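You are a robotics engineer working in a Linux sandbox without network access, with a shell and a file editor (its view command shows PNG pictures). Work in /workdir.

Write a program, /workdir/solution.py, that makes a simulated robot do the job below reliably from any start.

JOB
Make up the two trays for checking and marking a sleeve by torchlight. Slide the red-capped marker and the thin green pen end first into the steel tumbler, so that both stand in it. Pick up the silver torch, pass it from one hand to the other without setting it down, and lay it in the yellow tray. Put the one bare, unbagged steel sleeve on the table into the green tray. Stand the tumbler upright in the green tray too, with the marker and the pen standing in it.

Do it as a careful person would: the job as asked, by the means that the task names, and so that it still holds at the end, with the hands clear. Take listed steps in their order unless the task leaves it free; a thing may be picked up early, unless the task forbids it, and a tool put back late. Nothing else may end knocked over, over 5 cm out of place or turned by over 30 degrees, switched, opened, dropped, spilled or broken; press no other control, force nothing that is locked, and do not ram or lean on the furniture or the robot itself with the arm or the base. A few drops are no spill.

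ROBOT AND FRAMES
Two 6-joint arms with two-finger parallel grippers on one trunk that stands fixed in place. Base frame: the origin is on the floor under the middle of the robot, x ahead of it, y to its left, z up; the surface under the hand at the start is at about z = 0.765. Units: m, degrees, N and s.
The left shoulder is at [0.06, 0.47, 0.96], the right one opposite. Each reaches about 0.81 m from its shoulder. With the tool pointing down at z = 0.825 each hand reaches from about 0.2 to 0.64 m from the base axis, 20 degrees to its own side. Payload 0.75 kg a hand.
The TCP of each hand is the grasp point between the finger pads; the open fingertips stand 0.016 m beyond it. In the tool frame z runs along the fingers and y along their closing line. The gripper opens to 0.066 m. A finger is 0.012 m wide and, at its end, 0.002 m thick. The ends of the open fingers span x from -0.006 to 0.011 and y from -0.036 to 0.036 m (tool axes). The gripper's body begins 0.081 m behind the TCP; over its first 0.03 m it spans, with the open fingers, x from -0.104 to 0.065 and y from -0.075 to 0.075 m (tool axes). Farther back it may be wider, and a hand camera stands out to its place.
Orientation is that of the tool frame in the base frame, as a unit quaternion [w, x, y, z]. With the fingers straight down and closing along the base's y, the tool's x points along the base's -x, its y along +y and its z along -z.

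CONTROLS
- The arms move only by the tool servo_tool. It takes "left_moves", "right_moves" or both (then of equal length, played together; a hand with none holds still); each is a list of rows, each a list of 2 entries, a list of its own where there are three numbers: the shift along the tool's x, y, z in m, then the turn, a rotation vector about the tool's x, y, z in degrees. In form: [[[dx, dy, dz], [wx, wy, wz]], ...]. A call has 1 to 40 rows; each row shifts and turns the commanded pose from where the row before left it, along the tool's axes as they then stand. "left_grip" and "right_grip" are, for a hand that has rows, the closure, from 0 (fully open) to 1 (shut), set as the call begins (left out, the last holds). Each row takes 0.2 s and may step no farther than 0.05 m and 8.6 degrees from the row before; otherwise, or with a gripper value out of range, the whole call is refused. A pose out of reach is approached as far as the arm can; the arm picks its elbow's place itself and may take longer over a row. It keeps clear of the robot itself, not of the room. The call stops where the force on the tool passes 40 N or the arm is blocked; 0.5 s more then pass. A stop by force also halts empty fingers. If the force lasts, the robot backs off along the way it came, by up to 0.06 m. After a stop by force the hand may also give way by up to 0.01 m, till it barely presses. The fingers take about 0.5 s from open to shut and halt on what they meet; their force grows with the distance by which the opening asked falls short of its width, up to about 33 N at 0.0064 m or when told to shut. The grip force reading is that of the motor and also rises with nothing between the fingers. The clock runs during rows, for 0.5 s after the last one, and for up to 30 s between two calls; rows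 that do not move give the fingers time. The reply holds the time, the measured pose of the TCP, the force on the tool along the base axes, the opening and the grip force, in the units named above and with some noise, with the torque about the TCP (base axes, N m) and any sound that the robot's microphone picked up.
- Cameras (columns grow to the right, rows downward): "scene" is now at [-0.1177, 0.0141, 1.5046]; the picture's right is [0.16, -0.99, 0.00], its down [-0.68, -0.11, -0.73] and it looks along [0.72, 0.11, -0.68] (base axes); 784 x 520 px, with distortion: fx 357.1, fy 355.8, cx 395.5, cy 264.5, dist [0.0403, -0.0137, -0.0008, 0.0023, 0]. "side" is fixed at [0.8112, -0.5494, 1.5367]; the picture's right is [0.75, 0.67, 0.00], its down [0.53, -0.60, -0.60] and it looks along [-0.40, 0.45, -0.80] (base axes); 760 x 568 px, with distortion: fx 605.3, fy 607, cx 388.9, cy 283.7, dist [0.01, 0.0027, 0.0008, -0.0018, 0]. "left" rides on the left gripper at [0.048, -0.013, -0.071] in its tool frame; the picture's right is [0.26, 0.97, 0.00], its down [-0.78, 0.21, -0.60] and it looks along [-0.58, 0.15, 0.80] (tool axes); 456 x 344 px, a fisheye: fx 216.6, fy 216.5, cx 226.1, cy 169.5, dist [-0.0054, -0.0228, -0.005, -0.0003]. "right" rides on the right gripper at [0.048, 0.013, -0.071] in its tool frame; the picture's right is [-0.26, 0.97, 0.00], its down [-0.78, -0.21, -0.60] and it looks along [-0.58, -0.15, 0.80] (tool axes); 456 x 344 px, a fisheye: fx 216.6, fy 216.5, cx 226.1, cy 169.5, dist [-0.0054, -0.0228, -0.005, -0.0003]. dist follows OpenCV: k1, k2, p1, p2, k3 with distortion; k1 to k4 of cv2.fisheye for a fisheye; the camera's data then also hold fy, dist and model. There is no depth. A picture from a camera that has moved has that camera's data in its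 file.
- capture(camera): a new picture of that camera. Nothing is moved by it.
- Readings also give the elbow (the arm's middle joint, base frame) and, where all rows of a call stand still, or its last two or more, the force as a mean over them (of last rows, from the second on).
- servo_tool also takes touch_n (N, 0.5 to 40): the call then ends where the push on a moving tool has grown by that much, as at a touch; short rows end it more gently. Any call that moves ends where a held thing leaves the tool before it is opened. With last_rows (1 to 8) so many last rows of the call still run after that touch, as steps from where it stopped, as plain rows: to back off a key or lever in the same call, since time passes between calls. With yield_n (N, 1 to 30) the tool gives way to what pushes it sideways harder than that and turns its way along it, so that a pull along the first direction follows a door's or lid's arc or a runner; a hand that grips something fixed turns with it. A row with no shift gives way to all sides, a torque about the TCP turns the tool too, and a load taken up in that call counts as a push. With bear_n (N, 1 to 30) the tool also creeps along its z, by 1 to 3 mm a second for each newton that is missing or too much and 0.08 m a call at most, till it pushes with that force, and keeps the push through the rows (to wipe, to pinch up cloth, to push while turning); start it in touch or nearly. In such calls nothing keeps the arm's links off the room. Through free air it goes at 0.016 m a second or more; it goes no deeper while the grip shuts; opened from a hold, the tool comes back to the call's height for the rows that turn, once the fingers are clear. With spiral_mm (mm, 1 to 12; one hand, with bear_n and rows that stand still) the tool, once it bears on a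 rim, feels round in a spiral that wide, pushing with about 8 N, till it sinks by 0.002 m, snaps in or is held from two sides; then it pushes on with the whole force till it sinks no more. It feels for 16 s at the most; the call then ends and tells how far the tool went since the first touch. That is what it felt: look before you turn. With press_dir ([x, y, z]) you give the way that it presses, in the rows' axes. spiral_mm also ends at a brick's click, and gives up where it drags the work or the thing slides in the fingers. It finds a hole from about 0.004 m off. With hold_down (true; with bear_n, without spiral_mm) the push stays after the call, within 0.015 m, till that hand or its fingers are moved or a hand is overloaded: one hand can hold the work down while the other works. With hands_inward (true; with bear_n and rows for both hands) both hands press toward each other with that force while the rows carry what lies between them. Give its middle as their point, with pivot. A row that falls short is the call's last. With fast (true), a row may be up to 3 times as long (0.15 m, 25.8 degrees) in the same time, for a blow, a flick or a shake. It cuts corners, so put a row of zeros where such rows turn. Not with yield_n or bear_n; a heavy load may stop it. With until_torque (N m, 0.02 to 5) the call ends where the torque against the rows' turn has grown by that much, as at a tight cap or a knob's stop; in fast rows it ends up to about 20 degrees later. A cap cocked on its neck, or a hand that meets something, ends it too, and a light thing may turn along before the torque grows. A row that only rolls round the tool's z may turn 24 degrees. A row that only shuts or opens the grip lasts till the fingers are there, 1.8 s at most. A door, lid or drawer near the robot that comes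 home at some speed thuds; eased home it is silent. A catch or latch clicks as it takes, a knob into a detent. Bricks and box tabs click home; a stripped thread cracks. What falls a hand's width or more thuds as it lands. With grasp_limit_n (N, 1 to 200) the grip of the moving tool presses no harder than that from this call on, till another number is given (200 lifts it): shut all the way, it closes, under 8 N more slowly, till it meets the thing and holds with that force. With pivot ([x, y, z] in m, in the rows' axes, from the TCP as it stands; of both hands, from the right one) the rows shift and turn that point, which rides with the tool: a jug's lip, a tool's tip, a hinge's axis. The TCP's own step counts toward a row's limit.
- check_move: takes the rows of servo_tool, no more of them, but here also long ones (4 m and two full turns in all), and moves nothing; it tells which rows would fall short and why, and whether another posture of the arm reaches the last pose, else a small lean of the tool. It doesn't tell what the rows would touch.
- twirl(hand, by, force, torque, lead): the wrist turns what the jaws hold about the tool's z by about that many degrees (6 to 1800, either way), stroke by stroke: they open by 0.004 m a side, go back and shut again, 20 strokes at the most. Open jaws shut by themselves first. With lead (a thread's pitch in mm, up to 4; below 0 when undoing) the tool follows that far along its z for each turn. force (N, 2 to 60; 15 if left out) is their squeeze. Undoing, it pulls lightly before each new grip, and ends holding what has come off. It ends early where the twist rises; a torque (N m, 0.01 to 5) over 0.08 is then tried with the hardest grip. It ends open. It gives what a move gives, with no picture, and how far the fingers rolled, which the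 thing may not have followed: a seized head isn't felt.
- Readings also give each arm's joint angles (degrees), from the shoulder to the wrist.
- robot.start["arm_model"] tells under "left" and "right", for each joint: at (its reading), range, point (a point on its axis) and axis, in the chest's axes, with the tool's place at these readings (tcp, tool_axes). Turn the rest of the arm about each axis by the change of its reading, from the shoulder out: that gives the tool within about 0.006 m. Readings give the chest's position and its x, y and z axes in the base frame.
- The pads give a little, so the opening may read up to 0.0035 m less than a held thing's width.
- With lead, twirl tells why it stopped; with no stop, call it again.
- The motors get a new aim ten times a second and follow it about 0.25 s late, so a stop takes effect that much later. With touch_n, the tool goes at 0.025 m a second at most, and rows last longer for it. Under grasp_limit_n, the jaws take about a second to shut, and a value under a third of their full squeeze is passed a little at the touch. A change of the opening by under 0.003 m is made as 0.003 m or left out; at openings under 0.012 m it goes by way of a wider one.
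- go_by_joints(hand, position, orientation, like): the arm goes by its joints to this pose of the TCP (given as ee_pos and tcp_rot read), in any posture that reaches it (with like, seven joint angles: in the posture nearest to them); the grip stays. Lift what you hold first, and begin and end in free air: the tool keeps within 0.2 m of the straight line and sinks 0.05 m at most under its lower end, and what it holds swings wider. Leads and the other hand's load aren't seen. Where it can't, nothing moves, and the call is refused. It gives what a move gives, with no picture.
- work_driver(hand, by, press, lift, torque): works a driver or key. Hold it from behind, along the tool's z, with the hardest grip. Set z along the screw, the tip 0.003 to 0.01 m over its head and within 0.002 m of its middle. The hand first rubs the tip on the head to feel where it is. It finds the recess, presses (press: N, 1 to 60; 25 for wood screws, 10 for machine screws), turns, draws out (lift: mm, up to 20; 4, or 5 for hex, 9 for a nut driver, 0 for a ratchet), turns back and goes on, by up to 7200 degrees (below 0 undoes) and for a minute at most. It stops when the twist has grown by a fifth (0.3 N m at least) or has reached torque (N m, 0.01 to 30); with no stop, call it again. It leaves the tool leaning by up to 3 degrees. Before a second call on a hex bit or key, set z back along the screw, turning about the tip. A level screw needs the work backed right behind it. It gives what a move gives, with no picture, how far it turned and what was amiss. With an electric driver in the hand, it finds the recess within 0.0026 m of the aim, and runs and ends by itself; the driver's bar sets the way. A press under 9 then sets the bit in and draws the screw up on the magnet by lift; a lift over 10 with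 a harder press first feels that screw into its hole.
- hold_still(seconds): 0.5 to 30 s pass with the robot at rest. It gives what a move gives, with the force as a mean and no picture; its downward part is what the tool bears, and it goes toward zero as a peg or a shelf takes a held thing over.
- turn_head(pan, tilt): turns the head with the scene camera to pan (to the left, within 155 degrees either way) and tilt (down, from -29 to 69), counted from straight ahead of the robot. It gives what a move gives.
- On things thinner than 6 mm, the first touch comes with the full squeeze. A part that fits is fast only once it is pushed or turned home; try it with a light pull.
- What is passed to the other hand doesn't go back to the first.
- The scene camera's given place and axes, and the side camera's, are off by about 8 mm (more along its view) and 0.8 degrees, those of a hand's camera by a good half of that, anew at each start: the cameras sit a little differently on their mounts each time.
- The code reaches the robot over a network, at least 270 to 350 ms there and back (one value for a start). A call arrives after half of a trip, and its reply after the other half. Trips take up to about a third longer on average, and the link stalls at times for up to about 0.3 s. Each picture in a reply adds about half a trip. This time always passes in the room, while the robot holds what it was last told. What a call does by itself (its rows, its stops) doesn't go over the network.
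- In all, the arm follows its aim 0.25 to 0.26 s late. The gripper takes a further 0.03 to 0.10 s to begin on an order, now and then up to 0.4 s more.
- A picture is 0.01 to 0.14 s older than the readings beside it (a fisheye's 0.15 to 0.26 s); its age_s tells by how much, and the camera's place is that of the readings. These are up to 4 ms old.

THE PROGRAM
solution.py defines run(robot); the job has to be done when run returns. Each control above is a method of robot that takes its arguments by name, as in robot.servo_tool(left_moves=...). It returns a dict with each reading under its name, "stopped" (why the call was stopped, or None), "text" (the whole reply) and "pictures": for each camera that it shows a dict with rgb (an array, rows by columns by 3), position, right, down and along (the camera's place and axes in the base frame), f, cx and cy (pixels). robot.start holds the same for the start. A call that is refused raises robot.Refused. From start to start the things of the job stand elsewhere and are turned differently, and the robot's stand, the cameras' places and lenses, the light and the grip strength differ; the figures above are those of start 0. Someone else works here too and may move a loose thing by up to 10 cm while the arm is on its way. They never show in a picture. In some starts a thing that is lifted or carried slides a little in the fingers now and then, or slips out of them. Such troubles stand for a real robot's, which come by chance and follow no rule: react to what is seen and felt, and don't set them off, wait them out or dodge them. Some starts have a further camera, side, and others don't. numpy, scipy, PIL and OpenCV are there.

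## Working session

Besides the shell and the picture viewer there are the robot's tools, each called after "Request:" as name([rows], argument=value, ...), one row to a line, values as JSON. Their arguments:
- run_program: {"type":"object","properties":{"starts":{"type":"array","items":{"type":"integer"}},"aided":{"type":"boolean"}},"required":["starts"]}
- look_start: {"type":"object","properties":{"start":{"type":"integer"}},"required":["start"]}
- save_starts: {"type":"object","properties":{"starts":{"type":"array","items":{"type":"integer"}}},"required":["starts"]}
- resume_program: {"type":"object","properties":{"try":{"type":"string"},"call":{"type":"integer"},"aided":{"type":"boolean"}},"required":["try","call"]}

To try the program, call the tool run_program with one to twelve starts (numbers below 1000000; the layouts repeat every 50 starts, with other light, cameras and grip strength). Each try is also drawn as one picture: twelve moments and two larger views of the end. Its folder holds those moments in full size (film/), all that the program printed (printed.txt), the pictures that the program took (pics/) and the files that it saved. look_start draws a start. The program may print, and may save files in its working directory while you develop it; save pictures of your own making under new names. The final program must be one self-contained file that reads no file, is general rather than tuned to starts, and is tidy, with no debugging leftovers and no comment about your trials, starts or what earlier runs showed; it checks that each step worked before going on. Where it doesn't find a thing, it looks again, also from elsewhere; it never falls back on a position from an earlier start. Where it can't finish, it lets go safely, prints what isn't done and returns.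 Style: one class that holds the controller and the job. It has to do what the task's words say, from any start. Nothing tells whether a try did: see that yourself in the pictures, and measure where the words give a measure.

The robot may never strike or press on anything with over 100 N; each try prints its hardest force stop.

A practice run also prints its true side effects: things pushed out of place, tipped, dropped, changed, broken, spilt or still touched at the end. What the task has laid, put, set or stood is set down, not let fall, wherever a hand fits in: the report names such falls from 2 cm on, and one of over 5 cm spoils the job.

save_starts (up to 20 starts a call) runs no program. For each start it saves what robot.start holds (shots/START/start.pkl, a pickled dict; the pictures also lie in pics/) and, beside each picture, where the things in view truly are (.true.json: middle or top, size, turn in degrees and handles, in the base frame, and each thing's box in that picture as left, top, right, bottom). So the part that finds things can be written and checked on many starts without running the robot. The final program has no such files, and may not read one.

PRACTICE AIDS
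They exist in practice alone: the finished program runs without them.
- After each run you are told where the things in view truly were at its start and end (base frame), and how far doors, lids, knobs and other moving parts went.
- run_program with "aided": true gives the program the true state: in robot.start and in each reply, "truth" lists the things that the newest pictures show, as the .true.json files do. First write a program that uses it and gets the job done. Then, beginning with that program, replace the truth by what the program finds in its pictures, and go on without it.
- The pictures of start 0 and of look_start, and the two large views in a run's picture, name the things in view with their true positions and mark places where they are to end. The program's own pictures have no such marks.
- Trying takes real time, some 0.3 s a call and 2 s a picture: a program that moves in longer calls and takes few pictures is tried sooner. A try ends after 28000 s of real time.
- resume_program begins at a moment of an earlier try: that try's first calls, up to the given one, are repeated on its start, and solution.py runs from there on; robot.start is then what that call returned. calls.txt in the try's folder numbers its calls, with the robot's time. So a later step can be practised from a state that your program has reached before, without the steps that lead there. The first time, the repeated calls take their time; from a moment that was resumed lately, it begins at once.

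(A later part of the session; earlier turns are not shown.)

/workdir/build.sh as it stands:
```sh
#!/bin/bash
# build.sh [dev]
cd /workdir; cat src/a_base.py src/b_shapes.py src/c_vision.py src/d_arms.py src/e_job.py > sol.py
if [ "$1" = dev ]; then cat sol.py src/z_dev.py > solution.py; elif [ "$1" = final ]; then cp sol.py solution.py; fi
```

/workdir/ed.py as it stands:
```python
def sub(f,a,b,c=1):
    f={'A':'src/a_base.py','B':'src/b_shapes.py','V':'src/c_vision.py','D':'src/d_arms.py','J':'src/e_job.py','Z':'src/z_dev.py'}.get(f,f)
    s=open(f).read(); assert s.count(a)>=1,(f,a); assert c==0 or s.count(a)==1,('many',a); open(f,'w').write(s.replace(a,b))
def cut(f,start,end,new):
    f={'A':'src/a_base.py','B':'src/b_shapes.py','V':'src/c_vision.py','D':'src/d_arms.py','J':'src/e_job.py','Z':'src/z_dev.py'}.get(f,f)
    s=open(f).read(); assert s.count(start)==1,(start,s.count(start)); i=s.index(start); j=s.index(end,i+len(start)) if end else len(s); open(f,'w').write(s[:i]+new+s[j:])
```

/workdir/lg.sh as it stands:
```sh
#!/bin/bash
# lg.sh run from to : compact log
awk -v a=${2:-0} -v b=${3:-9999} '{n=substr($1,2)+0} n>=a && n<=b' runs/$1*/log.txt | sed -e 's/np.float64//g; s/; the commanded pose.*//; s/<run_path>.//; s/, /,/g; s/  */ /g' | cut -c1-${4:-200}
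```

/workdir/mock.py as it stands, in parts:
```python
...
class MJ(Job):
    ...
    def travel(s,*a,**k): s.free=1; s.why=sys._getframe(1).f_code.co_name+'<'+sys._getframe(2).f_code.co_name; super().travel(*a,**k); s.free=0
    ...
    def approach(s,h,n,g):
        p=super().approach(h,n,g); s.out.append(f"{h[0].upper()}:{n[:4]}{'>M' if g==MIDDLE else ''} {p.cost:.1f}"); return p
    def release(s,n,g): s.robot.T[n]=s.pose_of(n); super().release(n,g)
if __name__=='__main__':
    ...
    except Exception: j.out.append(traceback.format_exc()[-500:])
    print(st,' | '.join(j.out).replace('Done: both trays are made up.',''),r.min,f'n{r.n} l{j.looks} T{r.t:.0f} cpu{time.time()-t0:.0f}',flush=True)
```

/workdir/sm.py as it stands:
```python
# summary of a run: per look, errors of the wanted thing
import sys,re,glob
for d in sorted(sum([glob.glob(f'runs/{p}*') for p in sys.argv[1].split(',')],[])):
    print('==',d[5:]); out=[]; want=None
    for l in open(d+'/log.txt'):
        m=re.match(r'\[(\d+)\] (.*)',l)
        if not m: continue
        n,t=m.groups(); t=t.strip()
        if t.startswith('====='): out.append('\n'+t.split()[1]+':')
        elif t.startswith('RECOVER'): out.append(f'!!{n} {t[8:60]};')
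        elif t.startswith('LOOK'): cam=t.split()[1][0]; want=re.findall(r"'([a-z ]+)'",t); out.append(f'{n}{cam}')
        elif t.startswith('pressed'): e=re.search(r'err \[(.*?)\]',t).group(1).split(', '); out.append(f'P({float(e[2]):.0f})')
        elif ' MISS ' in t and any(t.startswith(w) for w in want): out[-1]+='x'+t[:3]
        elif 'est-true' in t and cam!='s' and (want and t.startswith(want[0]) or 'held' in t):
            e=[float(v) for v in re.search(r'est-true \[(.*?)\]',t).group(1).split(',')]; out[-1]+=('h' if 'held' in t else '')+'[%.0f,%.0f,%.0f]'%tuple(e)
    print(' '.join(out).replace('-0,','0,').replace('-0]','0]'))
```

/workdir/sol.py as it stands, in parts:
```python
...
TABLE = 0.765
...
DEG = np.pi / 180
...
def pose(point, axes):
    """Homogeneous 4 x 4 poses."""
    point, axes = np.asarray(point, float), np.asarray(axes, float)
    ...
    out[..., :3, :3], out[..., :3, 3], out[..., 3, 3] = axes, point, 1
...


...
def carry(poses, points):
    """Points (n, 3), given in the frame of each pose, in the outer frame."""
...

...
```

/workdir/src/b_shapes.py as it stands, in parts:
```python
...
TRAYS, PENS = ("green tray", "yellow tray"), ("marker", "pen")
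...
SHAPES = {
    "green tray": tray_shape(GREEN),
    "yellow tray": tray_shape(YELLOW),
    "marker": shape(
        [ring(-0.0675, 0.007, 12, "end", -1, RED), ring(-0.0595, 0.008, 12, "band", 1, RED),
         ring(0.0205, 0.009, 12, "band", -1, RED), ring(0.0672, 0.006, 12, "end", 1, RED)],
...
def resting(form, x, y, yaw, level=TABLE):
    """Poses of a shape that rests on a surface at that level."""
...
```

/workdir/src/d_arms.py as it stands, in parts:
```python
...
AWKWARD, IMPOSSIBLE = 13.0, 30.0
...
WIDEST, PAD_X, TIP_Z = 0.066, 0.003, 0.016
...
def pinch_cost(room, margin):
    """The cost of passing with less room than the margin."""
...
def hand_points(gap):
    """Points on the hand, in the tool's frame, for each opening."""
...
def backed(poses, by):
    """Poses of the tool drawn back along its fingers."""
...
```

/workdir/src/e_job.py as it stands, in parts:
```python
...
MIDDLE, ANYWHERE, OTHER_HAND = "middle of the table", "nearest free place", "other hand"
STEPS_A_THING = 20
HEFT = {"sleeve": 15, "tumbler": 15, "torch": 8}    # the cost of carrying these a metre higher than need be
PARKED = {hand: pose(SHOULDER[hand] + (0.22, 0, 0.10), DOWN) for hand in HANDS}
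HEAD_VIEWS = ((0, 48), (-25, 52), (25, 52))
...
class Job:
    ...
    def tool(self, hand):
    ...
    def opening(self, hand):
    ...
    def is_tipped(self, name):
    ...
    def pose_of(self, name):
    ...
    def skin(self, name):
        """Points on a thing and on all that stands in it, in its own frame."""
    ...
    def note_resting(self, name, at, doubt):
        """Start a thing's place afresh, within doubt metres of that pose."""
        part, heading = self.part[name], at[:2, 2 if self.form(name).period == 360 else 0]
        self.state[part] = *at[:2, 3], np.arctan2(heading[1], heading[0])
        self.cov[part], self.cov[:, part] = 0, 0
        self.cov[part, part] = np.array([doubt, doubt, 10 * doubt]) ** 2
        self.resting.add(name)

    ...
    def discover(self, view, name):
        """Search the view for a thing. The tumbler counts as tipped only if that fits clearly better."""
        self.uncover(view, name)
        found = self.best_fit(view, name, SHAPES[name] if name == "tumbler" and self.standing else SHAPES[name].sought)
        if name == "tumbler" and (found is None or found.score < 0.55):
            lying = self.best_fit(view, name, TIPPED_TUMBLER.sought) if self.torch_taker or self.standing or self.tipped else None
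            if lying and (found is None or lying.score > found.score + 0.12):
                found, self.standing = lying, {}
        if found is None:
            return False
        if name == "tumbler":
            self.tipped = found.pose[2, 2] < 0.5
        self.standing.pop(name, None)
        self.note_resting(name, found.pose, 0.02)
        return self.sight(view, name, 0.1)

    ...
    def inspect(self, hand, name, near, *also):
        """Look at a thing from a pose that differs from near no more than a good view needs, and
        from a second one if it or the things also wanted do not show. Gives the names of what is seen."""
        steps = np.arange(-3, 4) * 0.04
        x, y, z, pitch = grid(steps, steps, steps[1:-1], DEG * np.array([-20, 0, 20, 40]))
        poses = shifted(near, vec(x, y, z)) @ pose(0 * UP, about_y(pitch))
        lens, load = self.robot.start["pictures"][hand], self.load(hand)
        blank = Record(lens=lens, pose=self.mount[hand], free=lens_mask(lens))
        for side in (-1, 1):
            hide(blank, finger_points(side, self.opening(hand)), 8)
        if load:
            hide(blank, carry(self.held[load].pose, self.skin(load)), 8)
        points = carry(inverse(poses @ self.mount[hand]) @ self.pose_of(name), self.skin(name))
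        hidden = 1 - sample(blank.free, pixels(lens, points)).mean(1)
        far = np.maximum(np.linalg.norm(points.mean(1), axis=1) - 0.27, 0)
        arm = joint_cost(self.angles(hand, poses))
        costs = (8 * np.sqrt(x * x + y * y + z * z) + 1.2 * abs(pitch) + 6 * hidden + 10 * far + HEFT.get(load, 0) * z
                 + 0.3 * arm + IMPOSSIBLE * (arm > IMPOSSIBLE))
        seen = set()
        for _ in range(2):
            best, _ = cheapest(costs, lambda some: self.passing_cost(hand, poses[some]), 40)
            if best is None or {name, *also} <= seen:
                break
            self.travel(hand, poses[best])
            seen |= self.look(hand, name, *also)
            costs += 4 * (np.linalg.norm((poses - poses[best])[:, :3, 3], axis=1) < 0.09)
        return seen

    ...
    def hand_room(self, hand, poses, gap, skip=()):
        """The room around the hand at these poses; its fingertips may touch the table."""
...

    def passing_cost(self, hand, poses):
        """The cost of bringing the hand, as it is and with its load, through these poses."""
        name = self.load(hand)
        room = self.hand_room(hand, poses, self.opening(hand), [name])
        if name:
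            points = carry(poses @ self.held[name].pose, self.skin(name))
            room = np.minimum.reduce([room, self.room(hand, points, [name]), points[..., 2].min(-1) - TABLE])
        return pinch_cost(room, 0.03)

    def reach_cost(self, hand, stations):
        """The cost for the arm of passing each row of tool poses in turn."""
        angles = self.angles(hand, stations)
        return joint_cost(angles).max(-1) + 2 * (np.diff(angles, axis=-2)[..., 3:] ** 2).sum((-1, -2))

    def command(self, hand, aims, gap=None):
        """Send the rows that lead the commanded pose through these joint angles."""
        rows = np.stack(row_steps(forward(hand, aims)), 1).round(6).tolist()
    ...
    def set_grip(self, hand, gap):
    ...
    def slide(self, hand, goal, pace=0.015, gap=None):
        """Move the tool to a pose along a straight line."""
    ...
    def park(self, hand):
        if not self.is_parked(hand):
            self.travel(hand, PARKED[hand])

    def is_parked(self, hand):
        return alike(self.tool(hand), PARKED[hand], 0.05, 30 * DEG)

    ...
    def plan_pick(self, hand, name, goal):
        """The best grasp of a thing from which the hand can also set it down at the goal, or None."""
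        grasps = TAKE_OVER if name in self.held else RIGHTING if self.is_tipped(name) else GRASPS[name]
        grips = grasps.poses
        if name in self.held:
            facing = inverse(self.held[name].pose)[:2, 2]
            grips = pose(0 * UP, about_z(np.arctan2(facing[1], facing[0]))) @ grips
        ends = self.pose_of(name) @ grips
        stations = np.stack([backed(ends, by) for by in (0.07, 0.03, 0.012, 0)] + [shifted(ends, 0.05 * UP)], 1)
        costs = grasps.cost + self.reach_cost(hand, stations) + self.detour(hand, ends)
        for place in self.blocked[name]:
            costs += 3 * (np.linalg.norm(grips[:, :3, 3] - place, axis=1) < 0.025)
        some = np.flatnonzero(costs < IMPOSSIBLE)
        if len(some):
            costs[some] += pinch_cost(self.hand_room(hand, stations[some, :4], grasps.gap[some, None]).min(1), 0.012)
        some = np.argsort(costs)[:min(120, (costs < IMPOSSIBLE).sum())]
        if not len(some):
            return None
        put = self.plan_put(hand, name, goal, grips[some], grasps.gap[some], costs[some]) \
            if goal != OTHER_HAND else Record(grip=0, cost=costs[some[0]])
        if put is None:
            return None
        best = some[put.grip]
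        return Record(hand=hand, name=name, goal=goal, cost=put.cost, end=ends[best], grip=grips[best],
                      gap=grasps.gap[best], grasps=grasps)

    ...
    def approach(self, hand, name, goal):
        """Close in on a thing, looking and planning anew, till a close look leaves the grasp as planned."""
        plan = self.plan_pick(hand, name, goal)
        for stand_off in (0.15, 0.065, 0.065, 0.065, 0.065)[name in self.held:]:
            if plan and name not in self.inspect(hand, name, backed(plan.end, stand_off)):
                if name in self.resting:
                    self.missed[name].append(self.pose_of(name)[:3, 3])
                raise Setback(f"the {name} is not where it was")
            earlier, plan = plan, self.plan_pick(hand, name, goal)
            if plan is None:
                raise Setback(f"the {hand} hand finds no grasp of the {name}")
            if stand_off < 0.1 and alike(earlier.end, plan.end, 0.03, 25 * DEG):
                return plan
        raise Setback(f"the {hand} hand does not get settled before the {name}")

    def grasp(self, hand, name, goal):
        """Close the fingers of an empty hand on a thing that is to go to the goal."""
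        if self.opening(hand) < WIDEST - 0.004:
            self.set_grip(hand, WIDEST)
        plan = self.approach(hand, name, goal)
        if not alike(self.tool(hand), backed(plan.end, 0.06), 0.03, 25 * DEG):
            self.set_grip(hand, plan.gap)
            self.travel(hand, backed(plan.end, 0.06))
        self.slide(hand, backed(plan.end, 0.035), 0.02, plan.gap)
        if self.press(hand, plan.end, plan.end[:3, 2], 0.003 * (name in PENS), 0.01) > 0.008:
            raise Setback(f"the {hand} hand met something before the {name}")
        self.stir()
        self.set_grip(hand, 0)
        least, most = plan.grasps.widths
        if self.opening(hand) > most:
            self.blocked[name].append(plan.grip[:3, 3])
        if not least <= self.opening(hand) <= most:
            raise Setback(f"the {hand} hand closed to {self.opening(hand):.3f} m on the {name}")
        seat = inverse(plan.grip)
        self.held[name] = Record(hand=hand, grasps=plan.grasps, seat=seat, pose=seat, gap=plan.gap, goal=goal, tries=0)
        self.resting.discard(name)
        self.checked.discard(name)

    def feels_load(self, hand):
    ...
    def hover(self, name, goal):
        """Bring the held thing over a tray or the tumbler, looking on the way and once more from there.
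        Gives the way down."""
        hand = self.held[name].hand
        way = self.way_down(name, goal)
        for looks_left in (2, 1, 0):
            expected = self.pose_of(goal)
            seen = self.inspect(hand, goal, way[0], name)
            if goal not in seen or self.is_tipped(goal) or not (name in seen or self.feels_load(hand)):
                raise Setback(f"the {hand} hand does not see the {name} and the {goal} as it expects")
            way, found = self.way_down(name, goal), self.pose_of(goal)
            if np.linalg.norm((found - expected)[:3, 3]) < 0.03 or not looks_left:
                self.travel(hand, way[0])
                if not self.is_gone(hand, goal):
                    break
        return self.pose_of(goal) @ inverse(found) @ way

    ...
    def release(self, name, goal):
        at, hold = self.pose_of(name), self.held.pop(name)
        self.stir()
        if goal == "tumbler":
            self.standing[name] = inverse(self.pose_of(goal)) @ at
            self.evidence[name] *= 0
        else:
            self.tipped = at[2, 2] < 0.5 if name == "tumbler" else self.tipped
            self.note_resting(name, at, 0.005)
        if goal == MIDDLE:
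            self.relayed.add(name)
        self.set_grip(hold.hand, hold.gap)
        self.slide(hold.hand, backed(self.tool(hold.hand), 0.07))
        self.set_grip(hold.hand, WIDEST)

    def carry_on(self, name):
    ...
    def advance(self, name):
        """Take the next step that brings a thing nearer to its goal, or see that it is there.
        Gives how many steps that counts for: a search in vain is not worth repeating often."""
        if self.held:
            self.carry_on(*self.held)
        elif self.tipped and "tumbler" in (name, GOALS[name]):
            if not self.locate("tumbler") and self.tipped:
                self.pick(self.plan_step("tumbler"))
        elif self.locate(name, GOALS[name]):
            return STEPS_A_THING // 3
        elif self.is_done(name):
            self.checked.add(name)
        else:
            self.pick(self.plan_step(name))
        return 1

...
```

```bash
cd /workdir && cat > p3.py <<'EOF'
from ed import *
sub('J',''' if self.torch_taker or self.standing or self.tipped else None''','')
sub('J','''                found, self.standing = lying, {}
''','''                found = lying
''')
sub('J','''        if name == "tumbler":
            self.tipped = found.pose[2, 2] < 0.5
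        self.standing.pop''','''        self.standing.pop''')
sub('J','''            self.tipped = at[2, 2] < 0.5 if name == "tumbler" else self.tipped
''','')
sub('J','''within doubt metres of that pose."""
''','''within doubt metres of that pose."""
        if name == "tumbler":
            self.tipped = bool(at[2, 2] < 0.5)
            self.standing = {} if self.tipped else self.standing
''')
sub('J','''                    self.missed[name].append(self.pose_of(name)[:3, 3])
''','''                    self.missed[name].append(self.pose_of(name)[:3, 3])
                    self.resting.remove(name)
''')
sub('J','if goal not in seen or self.is_tipped(goal) or not (name in seen or self.feels_load(hand)):','if not {name, goal} <= seen or self.is_tipped(goal):')
sub('J','STEPS_A_THING // 3','STEPS_A_THING // 2')
sub('mock.py','''    def release(s''','''    def inspect(s,h,n,near,*a):
        r=super().inspect(h,n,near,*a)
        if a and a[0] in('sleeve','tumbler','torch') and a[0] in s.held: s.out[-1]+=' h%.0f'%(1000*(carry(s.pose_of(a[0]),SHAPES[a[0]].skin)[:,2].min()-TABLE))
        return r
    def release(s''')
sub('mock.py',"s.out.append(f\"{h[0].upper()}:{n[:4]}{'>M' if g==MIDDLE else ''} {p.cost:.1f}\")","s.out.append(f\"{h[0].upper()}{n[:3]}{'>M' if g==MIDDLE else ''} {p.cost:.0f}\")")
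sub('mock.py',"r.min,f'n{r.n} l{j.looks} T{r.t:.0f} cpu{time.time()-t0:.0f}'","'q',*r.min['q'],'r',*r.min['room'][:5]")
EOF
python3 p3.py && ./build.sh && (python3 mock.py "range(20)" > m1.txt & python3 mock.py "range(20,40)" > m2.txt; wait; cat m1.txt m2.txt | sed 's/ | /,/g')
```

```text
0 Rmar 2,Rpen 2,Ltor 0,Rtor 3 h85,Lsle 4 h87,Rtum>M 8,Ltum 1 h59, q 7 2 tumbler r 4 tumbler l park<look_round 0/18
1 Rmar 6,Rpen 2,Ltor 0,Rtor 3 h60,Lsle 1 h128,Ltum 2 h59, q 11 1 marker r 17 tumbler l park<look_round 0/15
2 Rmar>M 4,Lmar 1,Lpen 3,Ltor 0,Rtor 3 h60,Lsle 2 h48,Ltum 6 h59, q 10 1 marker r 4 tumbler l grasp<grasp 3/4
3 Rmar 2,Rpen 2,Ltor 0,Rtor 2 h36,Lsle 4 h139,Rtum>M 6,Ltum 2 h99, q 6 2 pen r 10 tumbler r grasp<grasp 3/4
4 Rmar 2,Rpen 2,Ltor 0,Rtor 3 h44,Lsle 1 h128,Ltum 5 h59, q 10 1 pen r 16 tumbler l park<look_round 0/25
5 Rmar 4,Rpen 6,Ltor 0,Rtor 3 h83,Lsle 3 h139,Ltum 7 h59, q 3 1 marker r 15 tumbler l park<look_round 0/18
6 Rmar 2,Rpen 1,Ltor 0,Rtor 2 h44,Lsle 1 h128,Ltum 2 h59, q 9 1 pen r 11 tumbler l park<look_round 0/18
7 Rmar 2,Rpen 2,Ltor 1,Rtor 2 h45,Lsle 3 h99,Rtum>M 7,Ltum 0 h59, q 9 1 marker r 4 tumbler r grasp<grasp 3/4
8 Rmar 1,Rpen 2,Ltor 0,Rtor 2 h36,Lsle 1 h59,Ltum 5 h59, q 9 1 marker r 17 torch r inspect<inspect 0/26
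9 Rmar 3,Rpen 4,Ltor 0,Rtor 3 h45,Lsle 1 h128,Ltum 2 h59, q 4 1 pen r 13 tumbler l park<look_round 0/15
10 Rmar 2,Rpen 2,Ltor 0,Rtor 2 h36,Lsle 5 h59,Ltum 2 h59, q 10 1 pen r 17 torch r grasp<grasp 0/4
11 Rmar 2,Rpen 3,Ltor 0,Rtor 2 h36,Lsle 0 h59,Ltum 4 h59, q 7 1 marker r 12 tumbler l park<look_round 0/15
12 Rmar 3,Rpen 4,Ltor 0,Rtor 3 h44,Lsle 1 h88,Ltum 7 h59, q 5 1 pen r 17 tumbler l park<look_round 0/23
13 Rmar 2,Rpen 3,Ltor 0,Rtor 2 h45,Lsle 0 h128,Ltum 1 h99, q 4 1 pen r 11 tumbler l park<look_round 0/14
14 Rmar 2,Rpen 2,Ltor 0,Rtor 3 h44,Lsle 1 h59,Ltum 7 h59, q 8 1 marker r 8 tumbler l park<look_round 0/19
15 Rmar 3,Rpen 2,Ltor 0,Rtor 2 h84,Lsle 1 h59,Ltum 5 h52, q 6 2 torch r 9 tumbler l park<look_round 0/19
16 Rmar 3,Rpen 3,Ltor 0,Rtor 3 h44,Lsle 2 h88,Ltum 7 h59, q 7 1 marker r 13 tumbler l park<look_round 0/22
17 Rmar 2,Rpen 3,Ltor 0,Rtor 3 h64,Lsle 1 h59,Ltum 4 h59, q 5 1 pen r 20 tumbler l inspect<inspect 15/16
18 Rmar 2,Lpen 4,Ltor 0,Rtor 2 h44,Lsle 1 h128,Ltum 7 h59, q 7 1 marker r 7 tumbler l park<look_round 0/23
19 Rmar 2,Rpen 1,Ltor 0,Rtor 3 h59,Lsle 3 h88,Ltum 7 h59, q 6 2 tumbler r 4 tumbler l park<look_round 0/21
20 Rmar 2,Rpen 3,Ltor 0,Rtor 2 h44,Lsle 1 h88,Rtum>M 9,Ltum 0 h54, q 6 2 tumbler r 4 tumbler r park<look_round 0/20
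21 Rmar 2,Rpen 3,Ltor 0,Rtor 3 h36,Rsle>M 1,Lsle 5 h99,Rtum>M 9,Ltum 5 h59, q 6 2 tumbler r 3 tumbler r park<look_round 0/26
22 Rmar 2,Rpen 2,Ltor 0,Rtor 2 h84,Lsle 0 h139,Ltum 7 h59, q 7 1 marker r 14 tumbler l park<look_round 0/27
23 Rmar 2,Rpen 2,Ltor 0,Rtor 2 h44,Lsle 1 h88,Rtum>M 7,Ltum 2 h93, q 5 1 pen r 2 tumbler r park<look_round 0/25
24 Rmar 3,Rpen 3,Ltor 0,Rtor 3 h59,Lsle 3 h87,Ltum 7 h19, q 8 1 pen r 15 tumbler l park<look_round 0/19
25 Lmar 2,Lpen 2,Ltor 0,Rtor 2 h60,Lsle 0 h59,Ltum 5 h59, q 10 2 tumbler r 11 tumbler l park<look_round 0/22
26 Rmar 3,Rpen 3,Ltor 0,Rtor 3 h44,Lsle 1 h59,Ltum 5 h59, q 6 1 pen r 8 tumbler l park<look_round 0/27
27 Rmar 3,Rpen 3,Ltor 0,Rtor 3 h44,Lsle 0 h59,Ltum 4 h59, q 8 1 pen r 19 marker r park<look_round 0/33
28 Rmar 2,Rpen 2,Ltor 0,Rtor 3 h36,Lsle 6 h99,Rtum>M 7,Ltum 1 h62, q 7 2 tumbler r 9 tumbler r grasp<grasp 3/4
29 Rmar 2,Rpen 2,Ltor 0,Rtor 3 h41,Lsle 3 h87,Ltum 10 h59, q 5 2 tumbler r 16 torch r park<look_round 0/22
30 Rmar 2,Rpen 2,Ltor 0,Rtor 3 h45,Lsle 1 h59,Ltum 4 h59, q 9 1 marker r 9 tumbler l park<look_round 0/18
31 Rmar 3,Rpen 1,Ltor 1,Rtor 2 h60,Rsle 4 h88,Rtum 4 h59, q -5 2  r 9 tumbler r park<look_round 0/23
32 Rmar 2,Rpen 3,Ltor 0,Rtor 3 h61,Lsle 5 h89,Rtum>M 7,Ltum 2 h93, q 7 1 pen r 3 tumbler r park<look_round 0/26
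33 Rmar>M 11,Lmar 1,Lpen 3,Ltor 0,Rtor 4 h60,Lsle 1 h139,Ltum 2 h59, q 3 2 marker r 14 tumbler l park<look_round 0/13
34 Rmar 1,Rpen 2,Ltor 0,Rtor 2 h84,Lsle 8 h59,Ltum 2 h99, q 6 1 pen r -4 sleeve l grasp<grasp 4/5
35 Rmar 2,Rpen 2,Ltor 0,Rtor 3 h85,Lsle 2 h88,Ltum 11 h59, q 4 2 tumbler r 20 pen r hover<put 10/14
36 Rmar 3,Rpen 1,Ltor 0,Rtor 3 h24,Lsle 1 h88,Ltum 3 h59, q 11 2 tumbler r 9 tumbler l park<look_round 0/16
37 Rmar 2,Rpen 3,Ltor 0,Rtor 2 h44,Lsle 1 h88,Ltum 7 h59, q 8 1 marker r 9 tumbler l park<look_round 0/18
38 Lmar 5,Lpen 3,Ltor 0,Rtor 4 h84,Lsle 0 h88,Ltum 6 h31, q 6 1 marker r 3 tumbler l park<look_round 0/30
39 Lmar 3,Lpen 2,Ltor 2,Rtor 5 h139,Lsle 0 h59,Ltum 5 h59, q 7 1 torch r 2 tumbler l grasp<grasp 2/3
```

```bash
cd /workdir && cat > p4.py <<'EOF'
from ed import *
sub('J','''        self.slide(hold.hand, backed(self.tool(hold.hand), 0.07))
        self.set_grip(hold.hand, WIDEST)
''','''        self.slide(hold.hand, backed(self.tool(hold.hand), 0.07))
''')
sub('J','''            self.travel(hand, PARKED[hand])
''','''            self.travel(hand, PARKED[hand])
        if not self.load(hand) and self.opening(hand) < WIDEST - 0.004:
            self.set_grip(hand, WIDEST)
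''')
sub('J','''        if self.opening(hand) < WIDEST - 0.004:
            self.set_grip(hand, WIDEST)
        plan = self.approach''','''        plan = self.approach''')
sub('J','''backed(plan.end, 0.06), 0.03, 25 * DEG):
            self.set_grip(hand, plan.gap)
            self.travel(hand, backed(plan.end, 0.06))''','''backed(plan.end, 0.06), 0.025, 25 * DEG):
            self.set_grip(hand, plan.gap)
            self.travel(hand, backed(plan.end, 0.07))''')
sub('J','for by in (0.07, 0.03, 0.012, 0)]','for by in (0.07, 0.05, 0.03, 0.012, 0)]')
sub('J','stations[some, :4]','stations[some, :-1]')
cut('J','    def passing_cost(','    def reach_cost(','''    def passing_cost(self, hand, poses):
        """The cost of bringing the hand, as it is and with its load, through these poses.
        Wherever pens might lean out of the tumbler is better avoided too."""
        name, points = self.load(hand), carry(poses, hand_points(self.opening(hand)))
        room = self.hand_room(hand, poses, self.opening(hand), [name])
        if name:
            load = carry(poses @ self.held[name].pose, self.skin(name))
            room = np.minimum.reduce([room, self.room(hand, load, [name]), load[..., 2].min(-1) - TABLE])
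            points = np.concatenate([points, load], -2)
        cost = pinch_cost(room, 0.03)
        if self.standing and "tumbler" in self.resting:
            x, y, z = np.moveaxis(points - self.pose_of("tumbler")[:3, 3], -1, 0)
            cost = cost + 2 * np.clip(1 - np.maximum(np.hypot(x, y) - 0.052, z - 0.14).min(-1) / 0.015, 0, 1)
        return cost

''')
sub('J','''        costs = (8 * np.sqrt(x * x + y * y + z * z) + 1.2 * abs(pitch) + 6 * hidden + 10 * far + HEFT.get(load, 0) * z
                 + 0.3 * arm + IMPOSSIBLE * (arm > IMPOSSIBLE))
''','''        costs = 8 * np.sqrt(x * x + y * y + z * z) + 1.2 * abs(pitch) + 10 * far + 0.3 * arm + IMPOSSIBLE * (arm > IMPOSSIBLE)
        costs += 2 * hidden + 10 * np.maximum(hidden - 0.4, 0) + 15 * np.maximum(z, 0) if load and name in TRAYS else 6 * hidden
''')
sub('J','HEFT = {"sleeve": 15, "tumbler": 15, "torch": 8}    # the cost of carrying these a metre higher than need be\n','')
sub('mock.py',"'r',*r.min['room'][:5]","*(r.min['room'][:5] if r.min['room'][0]<10 else '')")
EOF
python3 p4.py && ./build.sh && (python3 mock.py "range(20)" > m1.txt & python3 mock.py "range(20,40)" > m2.txt; wait; cat m1.txt m2.txt | sed 's/ | /,/g; s/[LR]mar [0-9],//; s/[LR]pen [0-9],//; s/[LR]tor [0-9],//')
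```

```text
0 Rtor 3 h45,Lsle 4 h99,Rtum>M 7,Ltum 1 h59, q 7 2 tumbler
1 Rtor 3 h64,Lsle 1 h139,Ltum 2 h59, q 9 1 pen
2 Rmar>M 4,Rtor 3 h140,Lsle 2 h48,Ltum 6 h59, q 10 1 marker
3 Rtor 2 h36,Lsle 4 h99,Rtum>M 6,Ltum 2 h59, q 6 2 pen
4 Rtor 3 h44,Lsle 1 h99,Ltum 5 h99, q 7 2 tumbler
5 Rtor 3 h43,Lsle 3 h59,Ltum 7 h59, q 3 1 marker
6 Rtor 2 h44,Lsle 1 h59,Ltum 2 h59, q 5 5 torch
7 Rtor 2 h45,Lsle 3 h99,Rtum>M 7,Ltum 2 h59, q 7 2 tumbler
8 Rtor 2 h44,Lsle 1 h88,Ltum 5 h59, q 9 1 marker
9 Rtor 3 h45,Lsle 1 h48,Ltum 2 h59, q 4 1 pen
10 Rtor 2 h44,Lsle 5 h99,Ltum 2 h59, q 10 1 pen
11 Rtor 2 h36,Lsle 0 h59,Ltum 4 h59, q 7 1 marker
12 Rtor 3 h44,Lsle 1 h99,Ltum 7 h59, q 5 1 pen
13 Rtor 2 h45,Lsle 0 h88,Ltum 1 h99, q 4 1 pen
14 Rtor 3 h44,Lsle 1 h59,Ltum 7 h59, q 8 1 marker
15 Rtor 2 h44,Lsle 1 h59,Ltum 5 h59, q 7 1 marker
16 Rtor 3 h44,Lsle 2 h88,Ltum 7 h59, q 7 1 marker
17 Rtor 3 h80,Lsle 1 h59,Ltum 4 h59, q 5 1 pen
18 Rtor 2 h44,Lsle 1 h88,Ltum 7 h59, q 7 1 marker
19 Rtor 3 h59,Lsle 3 h88,Ltum 7 h59, q 6 2 tumbler
20 Rtor 2 h44,Lsle 1 h48,Rtum>M 9,Ltum 0 h94, q 6 2 tumbler
21 Rtor 3 h45,Rsle>M 1,Lsle 5 h59,Rtum>M 9,Ltum 5 h59, q 6 2 tumbler
22 Rtor 2 h44,Lsle 0 h59,Ltum 7 h59, q 7 1 marker
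23 Rtor 2 h36,Lsle 1 h48,Rtum>M 6,Ltum 2 h59, q 5 1 pen
24 Rtor 3 h59,Lsle 3 h47,Ltum 7 h59, q 8 1 pen
25 Rtor 2 h44,Lsle 0 h59,Ltum 5 h59, q 10 2 tumbler
26 Rtor 3 h44,Lsle 1 h88,Ltum 5 h59, q 6 1 pen
27 Rtor 3 h44,Lsle 0 h50,Ltum 4 h59, q 8 1 pen
28 Rtor 3 h44,Lsle 6 h59,Rtum>M 7,Ltum 1 h59, q 8 1 pen
29 Rtor 3 h28,Lsle 3 h99,Ltum 10 h59, q 5 2 tumbler
30 Rtor 3 h45,Lsle 1 h59,Ltum 4 h59, q 9 1 marker
31 Rtor 2 h60,Rsle 4 h48,Rtum 4 h59, q -5 2 
32 Rtor 3 h61,Lsle 5 h59,Rtum>M 7,Ltum 2 h93, q 7 1 pen
33 Rmar>M 11,Rtor 4 h60,Lsle 0 h59,Ltum 2 h59, q 2 2 marker
34 Rtor 2 h44,Lsle 8 h59,Ltum 2 h59, q 6 1 pen -1 sleeve l grasp<grasp 3/5
35 Rtor 3 h45,Lsle 2 h88,Ltum 11 h59, q 4 2 tumbler
36 Rtor 3 h108,Lsle 1 h88,Ltum 3 h59, q 11 2 tumbler
37 Rtor 2 h44,Lsle 1 h88,Ltum 7 h59, q 8 1 marker
38 Rtor 4 h44,Lsle 0 h99,Ltum 6 h31, q 6 1 marker
39 Rtor 5 h47,Lsle 0 h59,Ltum 5 h59, q 7 1 torch 7 tumbler l grasp<grasp 2/3
```

```bash
cd /workdir && ./build.sh dev
```

```text
(no output)
```

Request:
run_program(starts=[54,57,58,59,62,84], aided=true)

```text
start 54: the program ran to its end; ended at 217 s after 95 calls; force stops 0; side effects: none; picture: runs/014_start54/film.png
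truly, at the start (base frame, m): marker pen middle [0.437, -0.162, 0.774], turned -58.0 degrees; tumbler top [0.557, 0.038, 0.769], turned -165.0 degrees; pen middle [0.405, -0.08, 0.77], turned 0.0 degrees; torch middle [0.376, 0.228, 0.787], turned 161.0 degrees; yellow sample tray top [0.57, -0.2, 0.767], turned 90.0 degrees; bare steel sleeve middle [0.377, 0.003, 0.782], turned -15.0 degrees; green bore-ok tray top [0.56, 0.22, 0.767], turned 90.0 degrees; steel tumbler middle [0.557, 0.038, 0.814], turned -165.0 degrees; green bore-ok tray middle [0.56, 0.22, 0.782], turned 90.0 degrees; yellow sample tray middle [0.57, -0.2, 0.782], turned 90.0 degrees
truly, at the end (base frame, m): marker pen middle [0.437, -0.162, 0.774], turned -58.0 degrees; tumbler top [0.557, 0.038, 0.769], turned -165.0 degrees; pen middle [0.405, -0.08, 0.77], turned 0.0 degrees; torch middle [0.581, -0.207, 0.785], turned 91.0 degrees; yellow sample tray top [0.57, -0.204, 0.767], turned 90.0 degrees; bare steel sleeve middle [0.563, 0.176, 0.786], turned 34.0 degrees; green bore-ok tray top [0.56, 0.22, 0.767], turned 90.0 degrees; steel tumbler middle [0.557, 0.038, 0.814], turned -165.0 degrees; green water bottle middle [0.5, -0.72, 0.891], turned 90.0 degrees
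Setback: neither hand can take the tumbler.
Setback: neither hand can take the tumbler.
Setback: neither hand can take the tumbler.
Setback: neither hand can take the tumbler.
Setback: neither hand can take the tumbler.
Setback: neither hand can take the tumbler.
Setback: neither hand can take the tumbler.
Setback: neither hand can take the tumbler.
Setback: neither hand can take the tumbler.
Setback: neither hand can take the tumbler.
Setback: neither hand can take the tumbler.
Setback: neither hand can take the tumbler.
Setback: neither hand can take the tumbler.
Setback: neither hand can take the tumbler.
Setback: neither hand can take the tumbler.
Setback: neither hand can take the tumbler.
Setback: neither hand can take the tumbler.
Setback: neither hand can take the tumbler.
Setback: neither hand can take the tumbler.
Setback: neither hand can take the tumbler.
Setback: neither hand can take the tumbler.
Setback: neither hand can take the tumbler.
Setback: neither hand can take the tumbler.
Setback: neither hand can take the tumbler.
Setback: neither hand can take the tumbler.
Setback: neither hand can take the tumbler.
Setback: neither hand can take the tumbler.
Setback: neither hand can take the tumbler.
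Setback: neither hand can take the tumbler.
Setback: neither hand can take the tumbler.
Not done: the marker is not seen in the tumbler.
Not done: the pen is not seen in the tumbler.
Not done: the tumbler is not seen in the green tray.

start 57: the program ran to its end; ended at 429 s after 177 calls; force stops 0; side effects: none; picture: runs/014_start57/film.png
truly, at the start (base frame, m): marker pen middle [0.457, -0.144, 0.774], turned 79.0 degrees; tumbler top [0.614, -0.056, 0.769], turned 175.0 degrees; pen middle [0.345, -0.157, 0.77], turned -131.0 degrees; torch middle [0.452, 0.195, 0.787], turned -98.0 degrees; yellow sample tray top [0.576, -0.209, 0.767], turned -92.0 degrees; bare steel sleeve middle [0.461, -0.01, 0.782], turned 39.0 degrees; green bore-ok tray top [0.56, 0.22, 0.767], turned 90.0 degrees; steel tumbler middle [0.614, -0.056, 0.814], turned 175.0 degrees; yellow sample tray middle [0.576, -0.209, 0.782], turned -92.0 degrees; green bore-ok tray middle [0.56, 0.22, 0.782], turned 90.0 degrees; bagged steel sleeve middle [0.714, -0.189, 0.783], turned -172.0 degrees; bagged steel sleeve middle [0.713, -0.265, 0.783], turned 112.0 degrees; bagged steel sleeve middle [0.703, -0.345, 0.783], turned 34.0 degrees; bagged steel sleeve middle [0.74, -0.115, 0.783], turned -70.0 degrees; bagged steel sleeve middle [0.69, -0.425, 0.783], turned 53.0 degrees
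truly, at the end (base frame, m): marker pen middle [0.558, 0.273, 0.837], turned -60.0 degrees; tumbler top [0.565, 0.263, 0.773], turned -103.0 degrees; pen middle [0.58, 0.259, 0.837], turned 120.0 degrees; torch middle [0.58, -0.221, 0.787], turned 92.0 degrees; yellow sample tray top [0.577, -0.217, 0.767], turned -92.0 degrees; bare steel sleeve middle [0.562, 0.18, 0.786], turned 96.0 degrees; green bore-ok tray top [0.56, 0.22, 0.767], turned 90.0 degrees; steel tumbler middle [0.565, 0.263, 0.818], turned -103.0 degrees; lid middle [0.5, -0.72, 1.013], turned 90.0 degrees; green water bottle middle [0.5, -0.72, 0.891], turned 90.0 degrees
Setback: the right hand closed to 0.012 m on the tumbler.
Done: both trays are made up.

start 58: the program ran to its end; ended at 416 s after 162 calls; force stops 1, the hardest at 40 N; side effects: none; picture: runs/014_start58/film.png
truly, at the start (base frame, m): marker pen middle [0.405, -0.249, 0.774], turned -91.0 degrees; tumbler top [0.519, 0.002, 0.769], turned -158.0 degrees; pen middle [0.387, -0.129, 0.77], turned -20.0 degrees; torch middle [0.364, 0.163, 0.787], turned 41.0 degrees; yellow sample tray top [0.521, -0.278, 0.767], turned -75.0 degrees; bare steel sleeve middle [0.364, -0.025, 0.782], turned 159.0 degrees; green bore-ok tray top [0.543, 0.162, 0.767], turned 91.0 degrees; steel tumbler middle [0.519, 0.002, 0.814], turned -158.0 degrees; yellow sample tray middle [0.521, -0.278, 0.782], turned -75.0 degrees; green bore-ok tray middle [0.543, 0.162, 0.782], turned 91.0 degrees; bagged steel sleeve middle [0.713, -0.239, 0.783], turned -172.0 degrees; bagged steel sleeve middle [0.713, -0.315, 0.783], turned 112.0 degrees; bagged steel sleeve middle [0.74, -0.165, 0.783], turned -70.0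 degrees; bagged steel sleeve middle [0.703, -0.395, 0.783], turned 34.0 degrees
truly, at the end (base frame, m): marker pen middle [0.56, 0.211, 0.84], turned -48.0 degrees; tumbler top [0.545, 0.219, 0.773], turned -57.0 degrees; pen middle [0.54, 0.197, 0.841], turned 32.0 degrees; torch middle [0.517, -0.269, 0.787], turned -71.0 degrees; yellow sample tray top [0.52, -0.272, 0.767], turned -74.0 degrees; bare steel sleeve middle [0.546, 0.12, 0.786], turned -151.0 degrees; green bore-ok tray top [0.543, 0.162, 0.767], turned 91.0 degrees; steel tumbler middle [0.545, 0.219, 0.818], turned -57.0 degrees; lid middle [0.5, -0.77, 1.013], turned 90.0 degrees; green water bottle middle [0.5, -0.77, 0.891], turned 90.0 degrees; yellow sample tray middle [0.52, -0.272, 0.782], turned -74.0 degrees
Setback: the right hand was stopped in row 1 (right hand): the force on the tool passed its limit at 40 N (the readings are from after the stop); the commanded pose is now the measured one.
Done: both trays are made up.

start 59: the program ran to its end; ended at 347 s after 138 calls; force stops 0; side effects: none; picture: runs/014_start59/film.png
truly, at the start (base frame, m): marker pen middle [0.459, -0.125, 0.774], turned -81.0 degrees; tumbler top [0.547, 0.084, 0.769], turned -100.0 degrees; pen middle [0.386, -0.213, 0.77], turned 77.0 degrees; torch middle [0.427, 0.227, 0.787], turned -137.0 degrees; yellow sample tray top [0.601, -0.132, 0.767], turned -176.0 degrees; bare steel sleeve middle [0.415, 0.064, 0.782], turned 125.0 degrees; green bore-ok tray top [0.581, 0.247, 0.767], turned -88.0 degrees; steel tumbler middle [0.547, 0.084, 0.814], turned -100.0 degrees; green bore-ok tray middle [0.581, 0.247, 0.782], turned -88.0 degrees
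truly, at the end (base frame, m): marker pen middle [0.602, 0.282, 0.84], turned -51.0 degrees; tumbler top [0.591, 0.292, 0.773], turned -102.0 degrees; pen middle [0.599, 0.269, 0.843], turned -66.0 degrees; torch middle [0.594, -0.135, 0.785], turned 6.0 degrees; yellow sample tray top [0.594, -0.132, 0.767], turned -177.0 degrees; bare steel sleeve middle [0.586, 0.203, 0.786], turned 176.0 degrees; green bore-ok tray top [0.581, 0.247, 0.767], turned -88.0 degrees; steel tumbler middle [0.591, 0.292, 0.818], turned -102.0 degrees; lid middle [0.55, -0.67, 1.013], turned 90.0 degrees; green water bottle middle [0.55, -0.67, 0.891], turned 90.0 degrees
Done: both trays are made up.

start 62: the program ran to its end; ended at 440 s after 180 calls; force stops 0; side effects: none; picture: runs/014_start62/film.png
truly, at the start (base frame, m): marker pen middle [0.471, -0.173, 0.774], turned 85.0 degrees; tumbler top [0.613, 0.038, 0.769], turned 143.0 degrees; pen middle [0.392, -0.281, 0.77], turned -8.0 degrees; torch middle [0.429, 0.195, 0.787], turned 84.0 degrees; yellow sample tray top [0.57, -0.2, 0.767], turned 90.0 degrees; bare steel sleeve middle [0.364, -0.019, 0.782], turned -26.0 degrees; green bore-ok tray top [0.56, 0.22, 0.767], turned 90.0 degrees; steel tumbler middle [0.613, 0.038, 0.814], turned 143.0 degrees; yellow sample tray middle [0.57, -0.2, 0.782], turned 90.0 degrees; green bore-ok tray middle [0.56, 0.22, 0.782], turned 90.0 degrees
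truly, at the end (base frame, m): marker pen middle [0.575, 0.276, 0.838], turned -155.0 degrees; tumbler top [0.566, 0.264, 0.773], turned -172.0 degrees; pen middle [0.587, 0.261, 0.839], turned 39.0 degrees; torch middle [0.573, -0.199, 0.785], turned 95.0 degrees; yellow sample tray top [0.564, -0.192, 0.767], turned 90.0 degrees; bare steel sleeve middle [0.566, 0.176, 0.786], turned 24.0 degrees; green bore-ok tray top [0.56, 0.22, 0.767], turned 90.0 degrees; steel tumbler middle [0.566, 0.264, 0.818], turned -172.0 degrees; lid middle [0.5, -0.72, 1.013], turned 90.0 degrees; green water bottle middle [0.5, -0.72, 0.891], turned 90.0 degrees
Setback: the left hand closed to 0.011 m on the tumbler.
Setback: the left hand closed to 0.016 m on the tumbler.
Setback: the left hand closed to 0.013 m on the tumbler.
Done: both trays are made up.

start 84: the program ran to its end; ended at 703 s after 285 calls; force stops 14, the hardest at 40 N; side effects: none; picture: runs/014_start84/film.png
truly, at the start (base frame, m): marker pen middle [0.429, -0.266, 0.774], turned 86.0 degrees; tumbler top [0.522, 0.061, 0.769], turned 25.0 degrees; pen middle [0.351, -0.181, 0.77], turned 114.0 degrees; torch middle [0.388, 0.231, 0.787], turned -56.0 degrees; yellow sample tray top [0.57, -0.2, 0.767], turned 90.0 degrees; bare steel sleeve middle [0.518, -0.039, 0.782], turned -93.0 degrees; green bore-ok tray top [0.533, 0.236, 0.767], turned 95.0 degrees; steel tumbler middle [0.522, 0.061, 0.814], turned 25.0 degrees; green bore-ok tray middle [0.533, 0.236, 0.782], turned 95.0 degrees; yellow sample tray middle [0.57, -0.2, 0.782], turned 90.0 degrees
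truly, at the end (base frame, m): marker pen middle [0.558, 0.194, 0.839], turned -21.0 degrees; tumbler top [0.544, 0.194, 0.773], turned 59.0 degrees; pen middle [0.548, 0.183, 0.836], turned 148.0 degrees; torch middle [0.575, -0.211, 0.787], turned 93.0 degrees; yellow sample tray top [0.57, -0.207, 0.767], turned 90.0 degrees; bare steel sleeve middle [0.418, 0.508, 0.782], turned 130.0 degrees; green bore-ok tray top [0.533, 0.236, 0.767], turned 95.0 degrees; steel tumbler middle [0.544, 0.194, 0.818], turned 59.0 degrees; green water bottle middle [0.5, -0.72, 0.891], turned 90.0 degrees; green bore-ok tray middle [0.533, 0.236, 0.782], turned 95.0 degrees
Setback: the right hand met something before the torch.
Setback: the right hand met something before the torch.
Setback: the left hand finds no way to set the torch down.
Setback: the left hand met something before the sleeve.
Setback: the left hand met something before the sleeve.
Setback: the left hand met something before the sleeve.
Setback: the left hand met something before the sleeve.
Setback: the left hand met something before the sleeve.
Setback: the left hand was stopped in row 9 (left hand): the force on the tool passed its limit at 40 N (the readings are from after the stop); the commanded pose is now the measured one.
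Setback: the left hand was stopped in row 6 (left hand): the force on the tool passed its limit at 40 N (the readings are from after the stop); the commanded pose is now the measured one.
Setback: the left hand was stopped in row 8 (left hand): the force on the tool passed its limit at 40 N (the readings are from after the stop); the commanded pose is now the measured one.
Setback: the left hand was stopped in row 7 (left hand): the force on the tool passed its limit at 40 N (the readings are from after the stop); the commanded pose is now the measured one.
Setback: the left hand was stopped in row 7 (left hand): the force on the tool passed its limit at 40 N (the readings are from after the stop); the commanded pose is now the measured one.
Setback: the left hand was stopped in row 5 (left hand): the force on the tool passed its limit at 40 N (the readings are from after the stop); the commanded pose is now the measured one.
Setback: the left hand was stopped in row 6 (left hand): the force on the tool passed its limit at 40 N (the readings are from after the stop); the commanded pose is now the measured one.
Setback: the left hand was stopped in row 7 (left hand): the force on the tool passed its limit at 40 N (the readings are from after the stop); the commanded pose is now the measured one.
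Not done: the sleeve is not seen in the green tray.
```

```bash
cd /workdir; ./lg.sh 014_start54 0 8 170 | head -24; python3 sm.py 014_start84,014_start62,014_start57 | cut -c1-900
```

```text
[4] LOOK scene ('green tray','yellow tray') d [-3.4,-0.6,1.8] e [-0.0,-0.8,0.0]
[4] green tray ok [(0.79,1.0,1.5),(0.79,1.0,3.7),(0.79,1.0,3.6),(0.8,1.0,1.3)] 
[4] yellow tray ok [(0.77,1.0,1.3),(0.77,1.0,2.6),(0.77,1.0,3.7),(0.76,1.0,0.5)] 
[4] marker ok [(0.71,1.0,0.6),(0.7,1.0,4.6),(0.69,1.0,3.0),(0.7,1.0,0.1)] est-true [28.9,-3.2,0.0] tilt 0
[4] tumbler ok [(0.48,1.0,0.3),(0.62,1.0,0.7),(0.57,0.36,0.0),(0.63,1.0,0.2)] est-true [53.2,-3.4,-17.2] tilt 0 TIPPED
[4] torch ok [(0.36,0.41,0.0),(0.31,1.0,0.3),(0.31,0.4,0.0),(0.44,1.0,0.3)] est-true [23.3,-10.4,-3.3] tilt 0
[4] sleeve ok [(0.39,1.0,0.3),(0.24,1.0,0.7),(0.24,1.0,0.5),(0.47,1.0,0.1)] est-true [27.2,-4.7,0.5] tilt 0
[4] pen ok [(0.52,1.0,0.4),(0.53,1.0,2.7),(0.51,1.0,3.0),(0.53,1.0,0.4)] est-true [26.8,-2.9,0.0] tilt 0
[4] ===== marker 67 28 10.6
[5] LOOK scene ('tumbler',) d [-4.9,-0.8,0.8] e [0.0,-0.9,0.0]
[5] green tray ok [(0.83,1.0,0.7)] 
[5] yellow tray ok [(0.79,1.0,0.9)] 
[5] marker ok [(0.75,1.0,0.6)] est-true [29.7,-3.0,0.0] tilt 0
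[5] tumbler ok [(0.64,1.0,0.6)] est-true [54.4,-3.3,-17.2] tilt 0 TIPPED
[5] torch ok [(0.45,1.0,0.6)] est-true [24.2,-10.0,-3.3] tilt 0
[5] sleeve ok [(0.49,1.0,0.5)] est-true [28.0,-4.6,0.5] tilt 0
[5] pen ok [(0.53,1.0,0.2)] est-true [27.5,-2.8,0.0] tilt 0
[5] plan_pick left tumbler middle of the table None
[5] plan_pick right tumbler middle of the table None
[5] RECOVER neither hand can take the tumbler
[6] LOOK scene ('tumbler',) d [-6.3,-1.1,-0.6] e [0.1,-1.1,-0.0]
[6] green tray ok [(0.84,1.0,0.6)] 
[6] yellow tray ok [(0.79,1.0,0.9)] 
[6] marker ok [(0.75,1.0,0.6)] est-true [30.4,-2.9,0.0] tilt 0
== 014_start57
4s 
marker: 5s 7r[2,-1,0] 9r[-1,0,0] P(3) 15rh[-1,1,2] 17rh[0,2,2][-4,5,0] P(5) 27s 
pen: 28s 30r[4,-1,0] 32r[3,-1,0] P(1) 40rh[3,0,0] 42r[0,1,0]h[2,1,2] P(1) 51s 
torch: 52s 54l[4,-1,-3] 56l[-1,-1,-3] P(-2) 63lh[-4,0,-1] 66lh[-5,3,-5] 68rh[1,-2,-2] P(0) 78rh[0,-5,2] 80r[7,-1,0]h[-2,-2,7] P(9) 91s 
sleeve: 92s 94l[3,0,0] 96l[2,1,0] P(1) 102lh[2,2,0] 104l[4,7,0]h[3,0,0] P(0) 114s 
tumbler: 115s 117r[1,0,0] 119r[1,1,0] P(0) !!124 the right hand closed to 0.012 m on the tumbler; 129s 131r[3,2,0] 133r[3,1,0] 135r[5,0,0] P(-1) 143rh[5,-2,0] P(1) 152s 154l[1,2,0] 156l[2,1,0] P(1) 164lh[0,2,0] 166l[4,3,0]h[0,3,0] P(2) 176s 177s
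== 014_start62
4s 
marker: 5s 7r[7,1,0] 9r[4,1,0] P(-1) 16rh[3,2,2] 18rh[6,2,0][5,-2,0] P(3) 27s 
pen: 28s 30r[4,1,0] 32r[2,2,0] P(0) 38rh[2,4,-1] 40r[5,-1,0]h[3,3,-1] P(1) 49sxpen 51l[2,0,0] 
torch: 53s 55l[2,1,-3] 57l[2,1,-3] P(0) 62lh[2,1,0] 64lh[-2,-2,0] 66rh[-2,-2,-1] P(0) 75rh[0,-4,-3] 77r[4,3,0]h[-1,-10,4] P(5) 88s 
sleeve: 89s 91l[0,-1,0] 93l[0,-2,0] P(-1) 101lh[0,0,-2] 103l[2,2,0]h[0,2,1] P(1) 113s 
tumbler: 114s 116l[1,2,0] 118l[1,3,0] P(1) !!123 the left hand closed to 0.011 m on the tumbler; 128s 130l[2,0,0] 132l[1,2,0] P(-1) !!137 the left hand closed to 0.016 m on the tumbler; 142s 144l[-1,0,0] 146l[0,2,0] P(1) !!151 the left hand closed to 0.013 m on the tumbler; 156s 158l[1,2,0] 160l[1,2,0] P(-2) 168lh[-2,6,-6] 170l[3,3,0]h[0,0,1] P(-1) 179s 180s
== 014_start84
4s 
marker: 5s 7r[1,2,0] 9r[-1,2,0] P(-3) 16rh[-3,3,-1] 18rh[-2,2,2][0,6,0] P(3) 27s 
pen: 28s 30r[0,1,0] 32r[-1,1,0] P(-0) 40rh[0,1,0] 42r[0,3,0]h[2,2,1] P(2) 51sxpen 53l[-1,4,0] 
torch: 55s 57l[-1,0,-3] 59l[-1,0,-3] P(-1) 66lh[-2,-1,-2] 69lh[-26,13,8] 71rxtor 73rh[-27,11,6] P(6) !!78 the right hand met something before the torch; 86s 89lh[-1,24,10] 91rh[-1,22,9] P(6) !!96 the right hand met something before the torch; 104s !!104 the left hand finds no way to set the torch down; 105s P(-3) 113s 115l[24,-3,-3] 117l[4,-2,-3] P(-0) 122lh[3,-2,-3] 125lh[-6,-5,-2] 127rh[-3,-3,0] P(-1) 137rh[0,-4,1] 139r[3,1,0]h[-2,-3,5] P(8) 150s 
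sleeve: 151s 153l[1,2,0] 155l[-1,2,0] P(28) !!160 the left hand met something before the sleeve; 165s 167l[1,2,0] 169l[0,2,0] P(25) !!174 the left hand met something before the sleeve; 179s 181l[1,1,0] 183l[0,2,0] P(24) !!188 the left hand met something before the sleeve; 193s 195l[1,1,0] 197l[0,2,0] P(23) !!202 the left hand met something before the sleeve; 207s 209l[1,1,0] 211l[0,1,0] 213l[1,1,0] P(12) !!218 the left hand met something before the sleeve; 223s 225l[1,2,0] 227l[-1,4,0] P(3) !!233 the left hand was stopped in row 9 (left hand): the ; !!235 the left hand was stopped in row 6 (left hand): the ; !!238 the left hand was stopped in row 8 (left hand): the ; !!241 the left hand was stopped in row 7 (left hand): the ; !!244 the left hand was stopped in row 7 (left hand): the ; 
tumbler: !!246 the left hand was stopped in row 5 (left hand): the ; !!248 the left hand was stopped in row 6 (left hand): the ; !!249 the left hand was stopped in row 7 (left hand): the ; 253s P(-2) 261s 263l[2,3,0] 265l[3,4,0] P(0) 272lh[0,3,0] 274l[7,5,0]h[-1,2,3] P(2) 284s 285s
```

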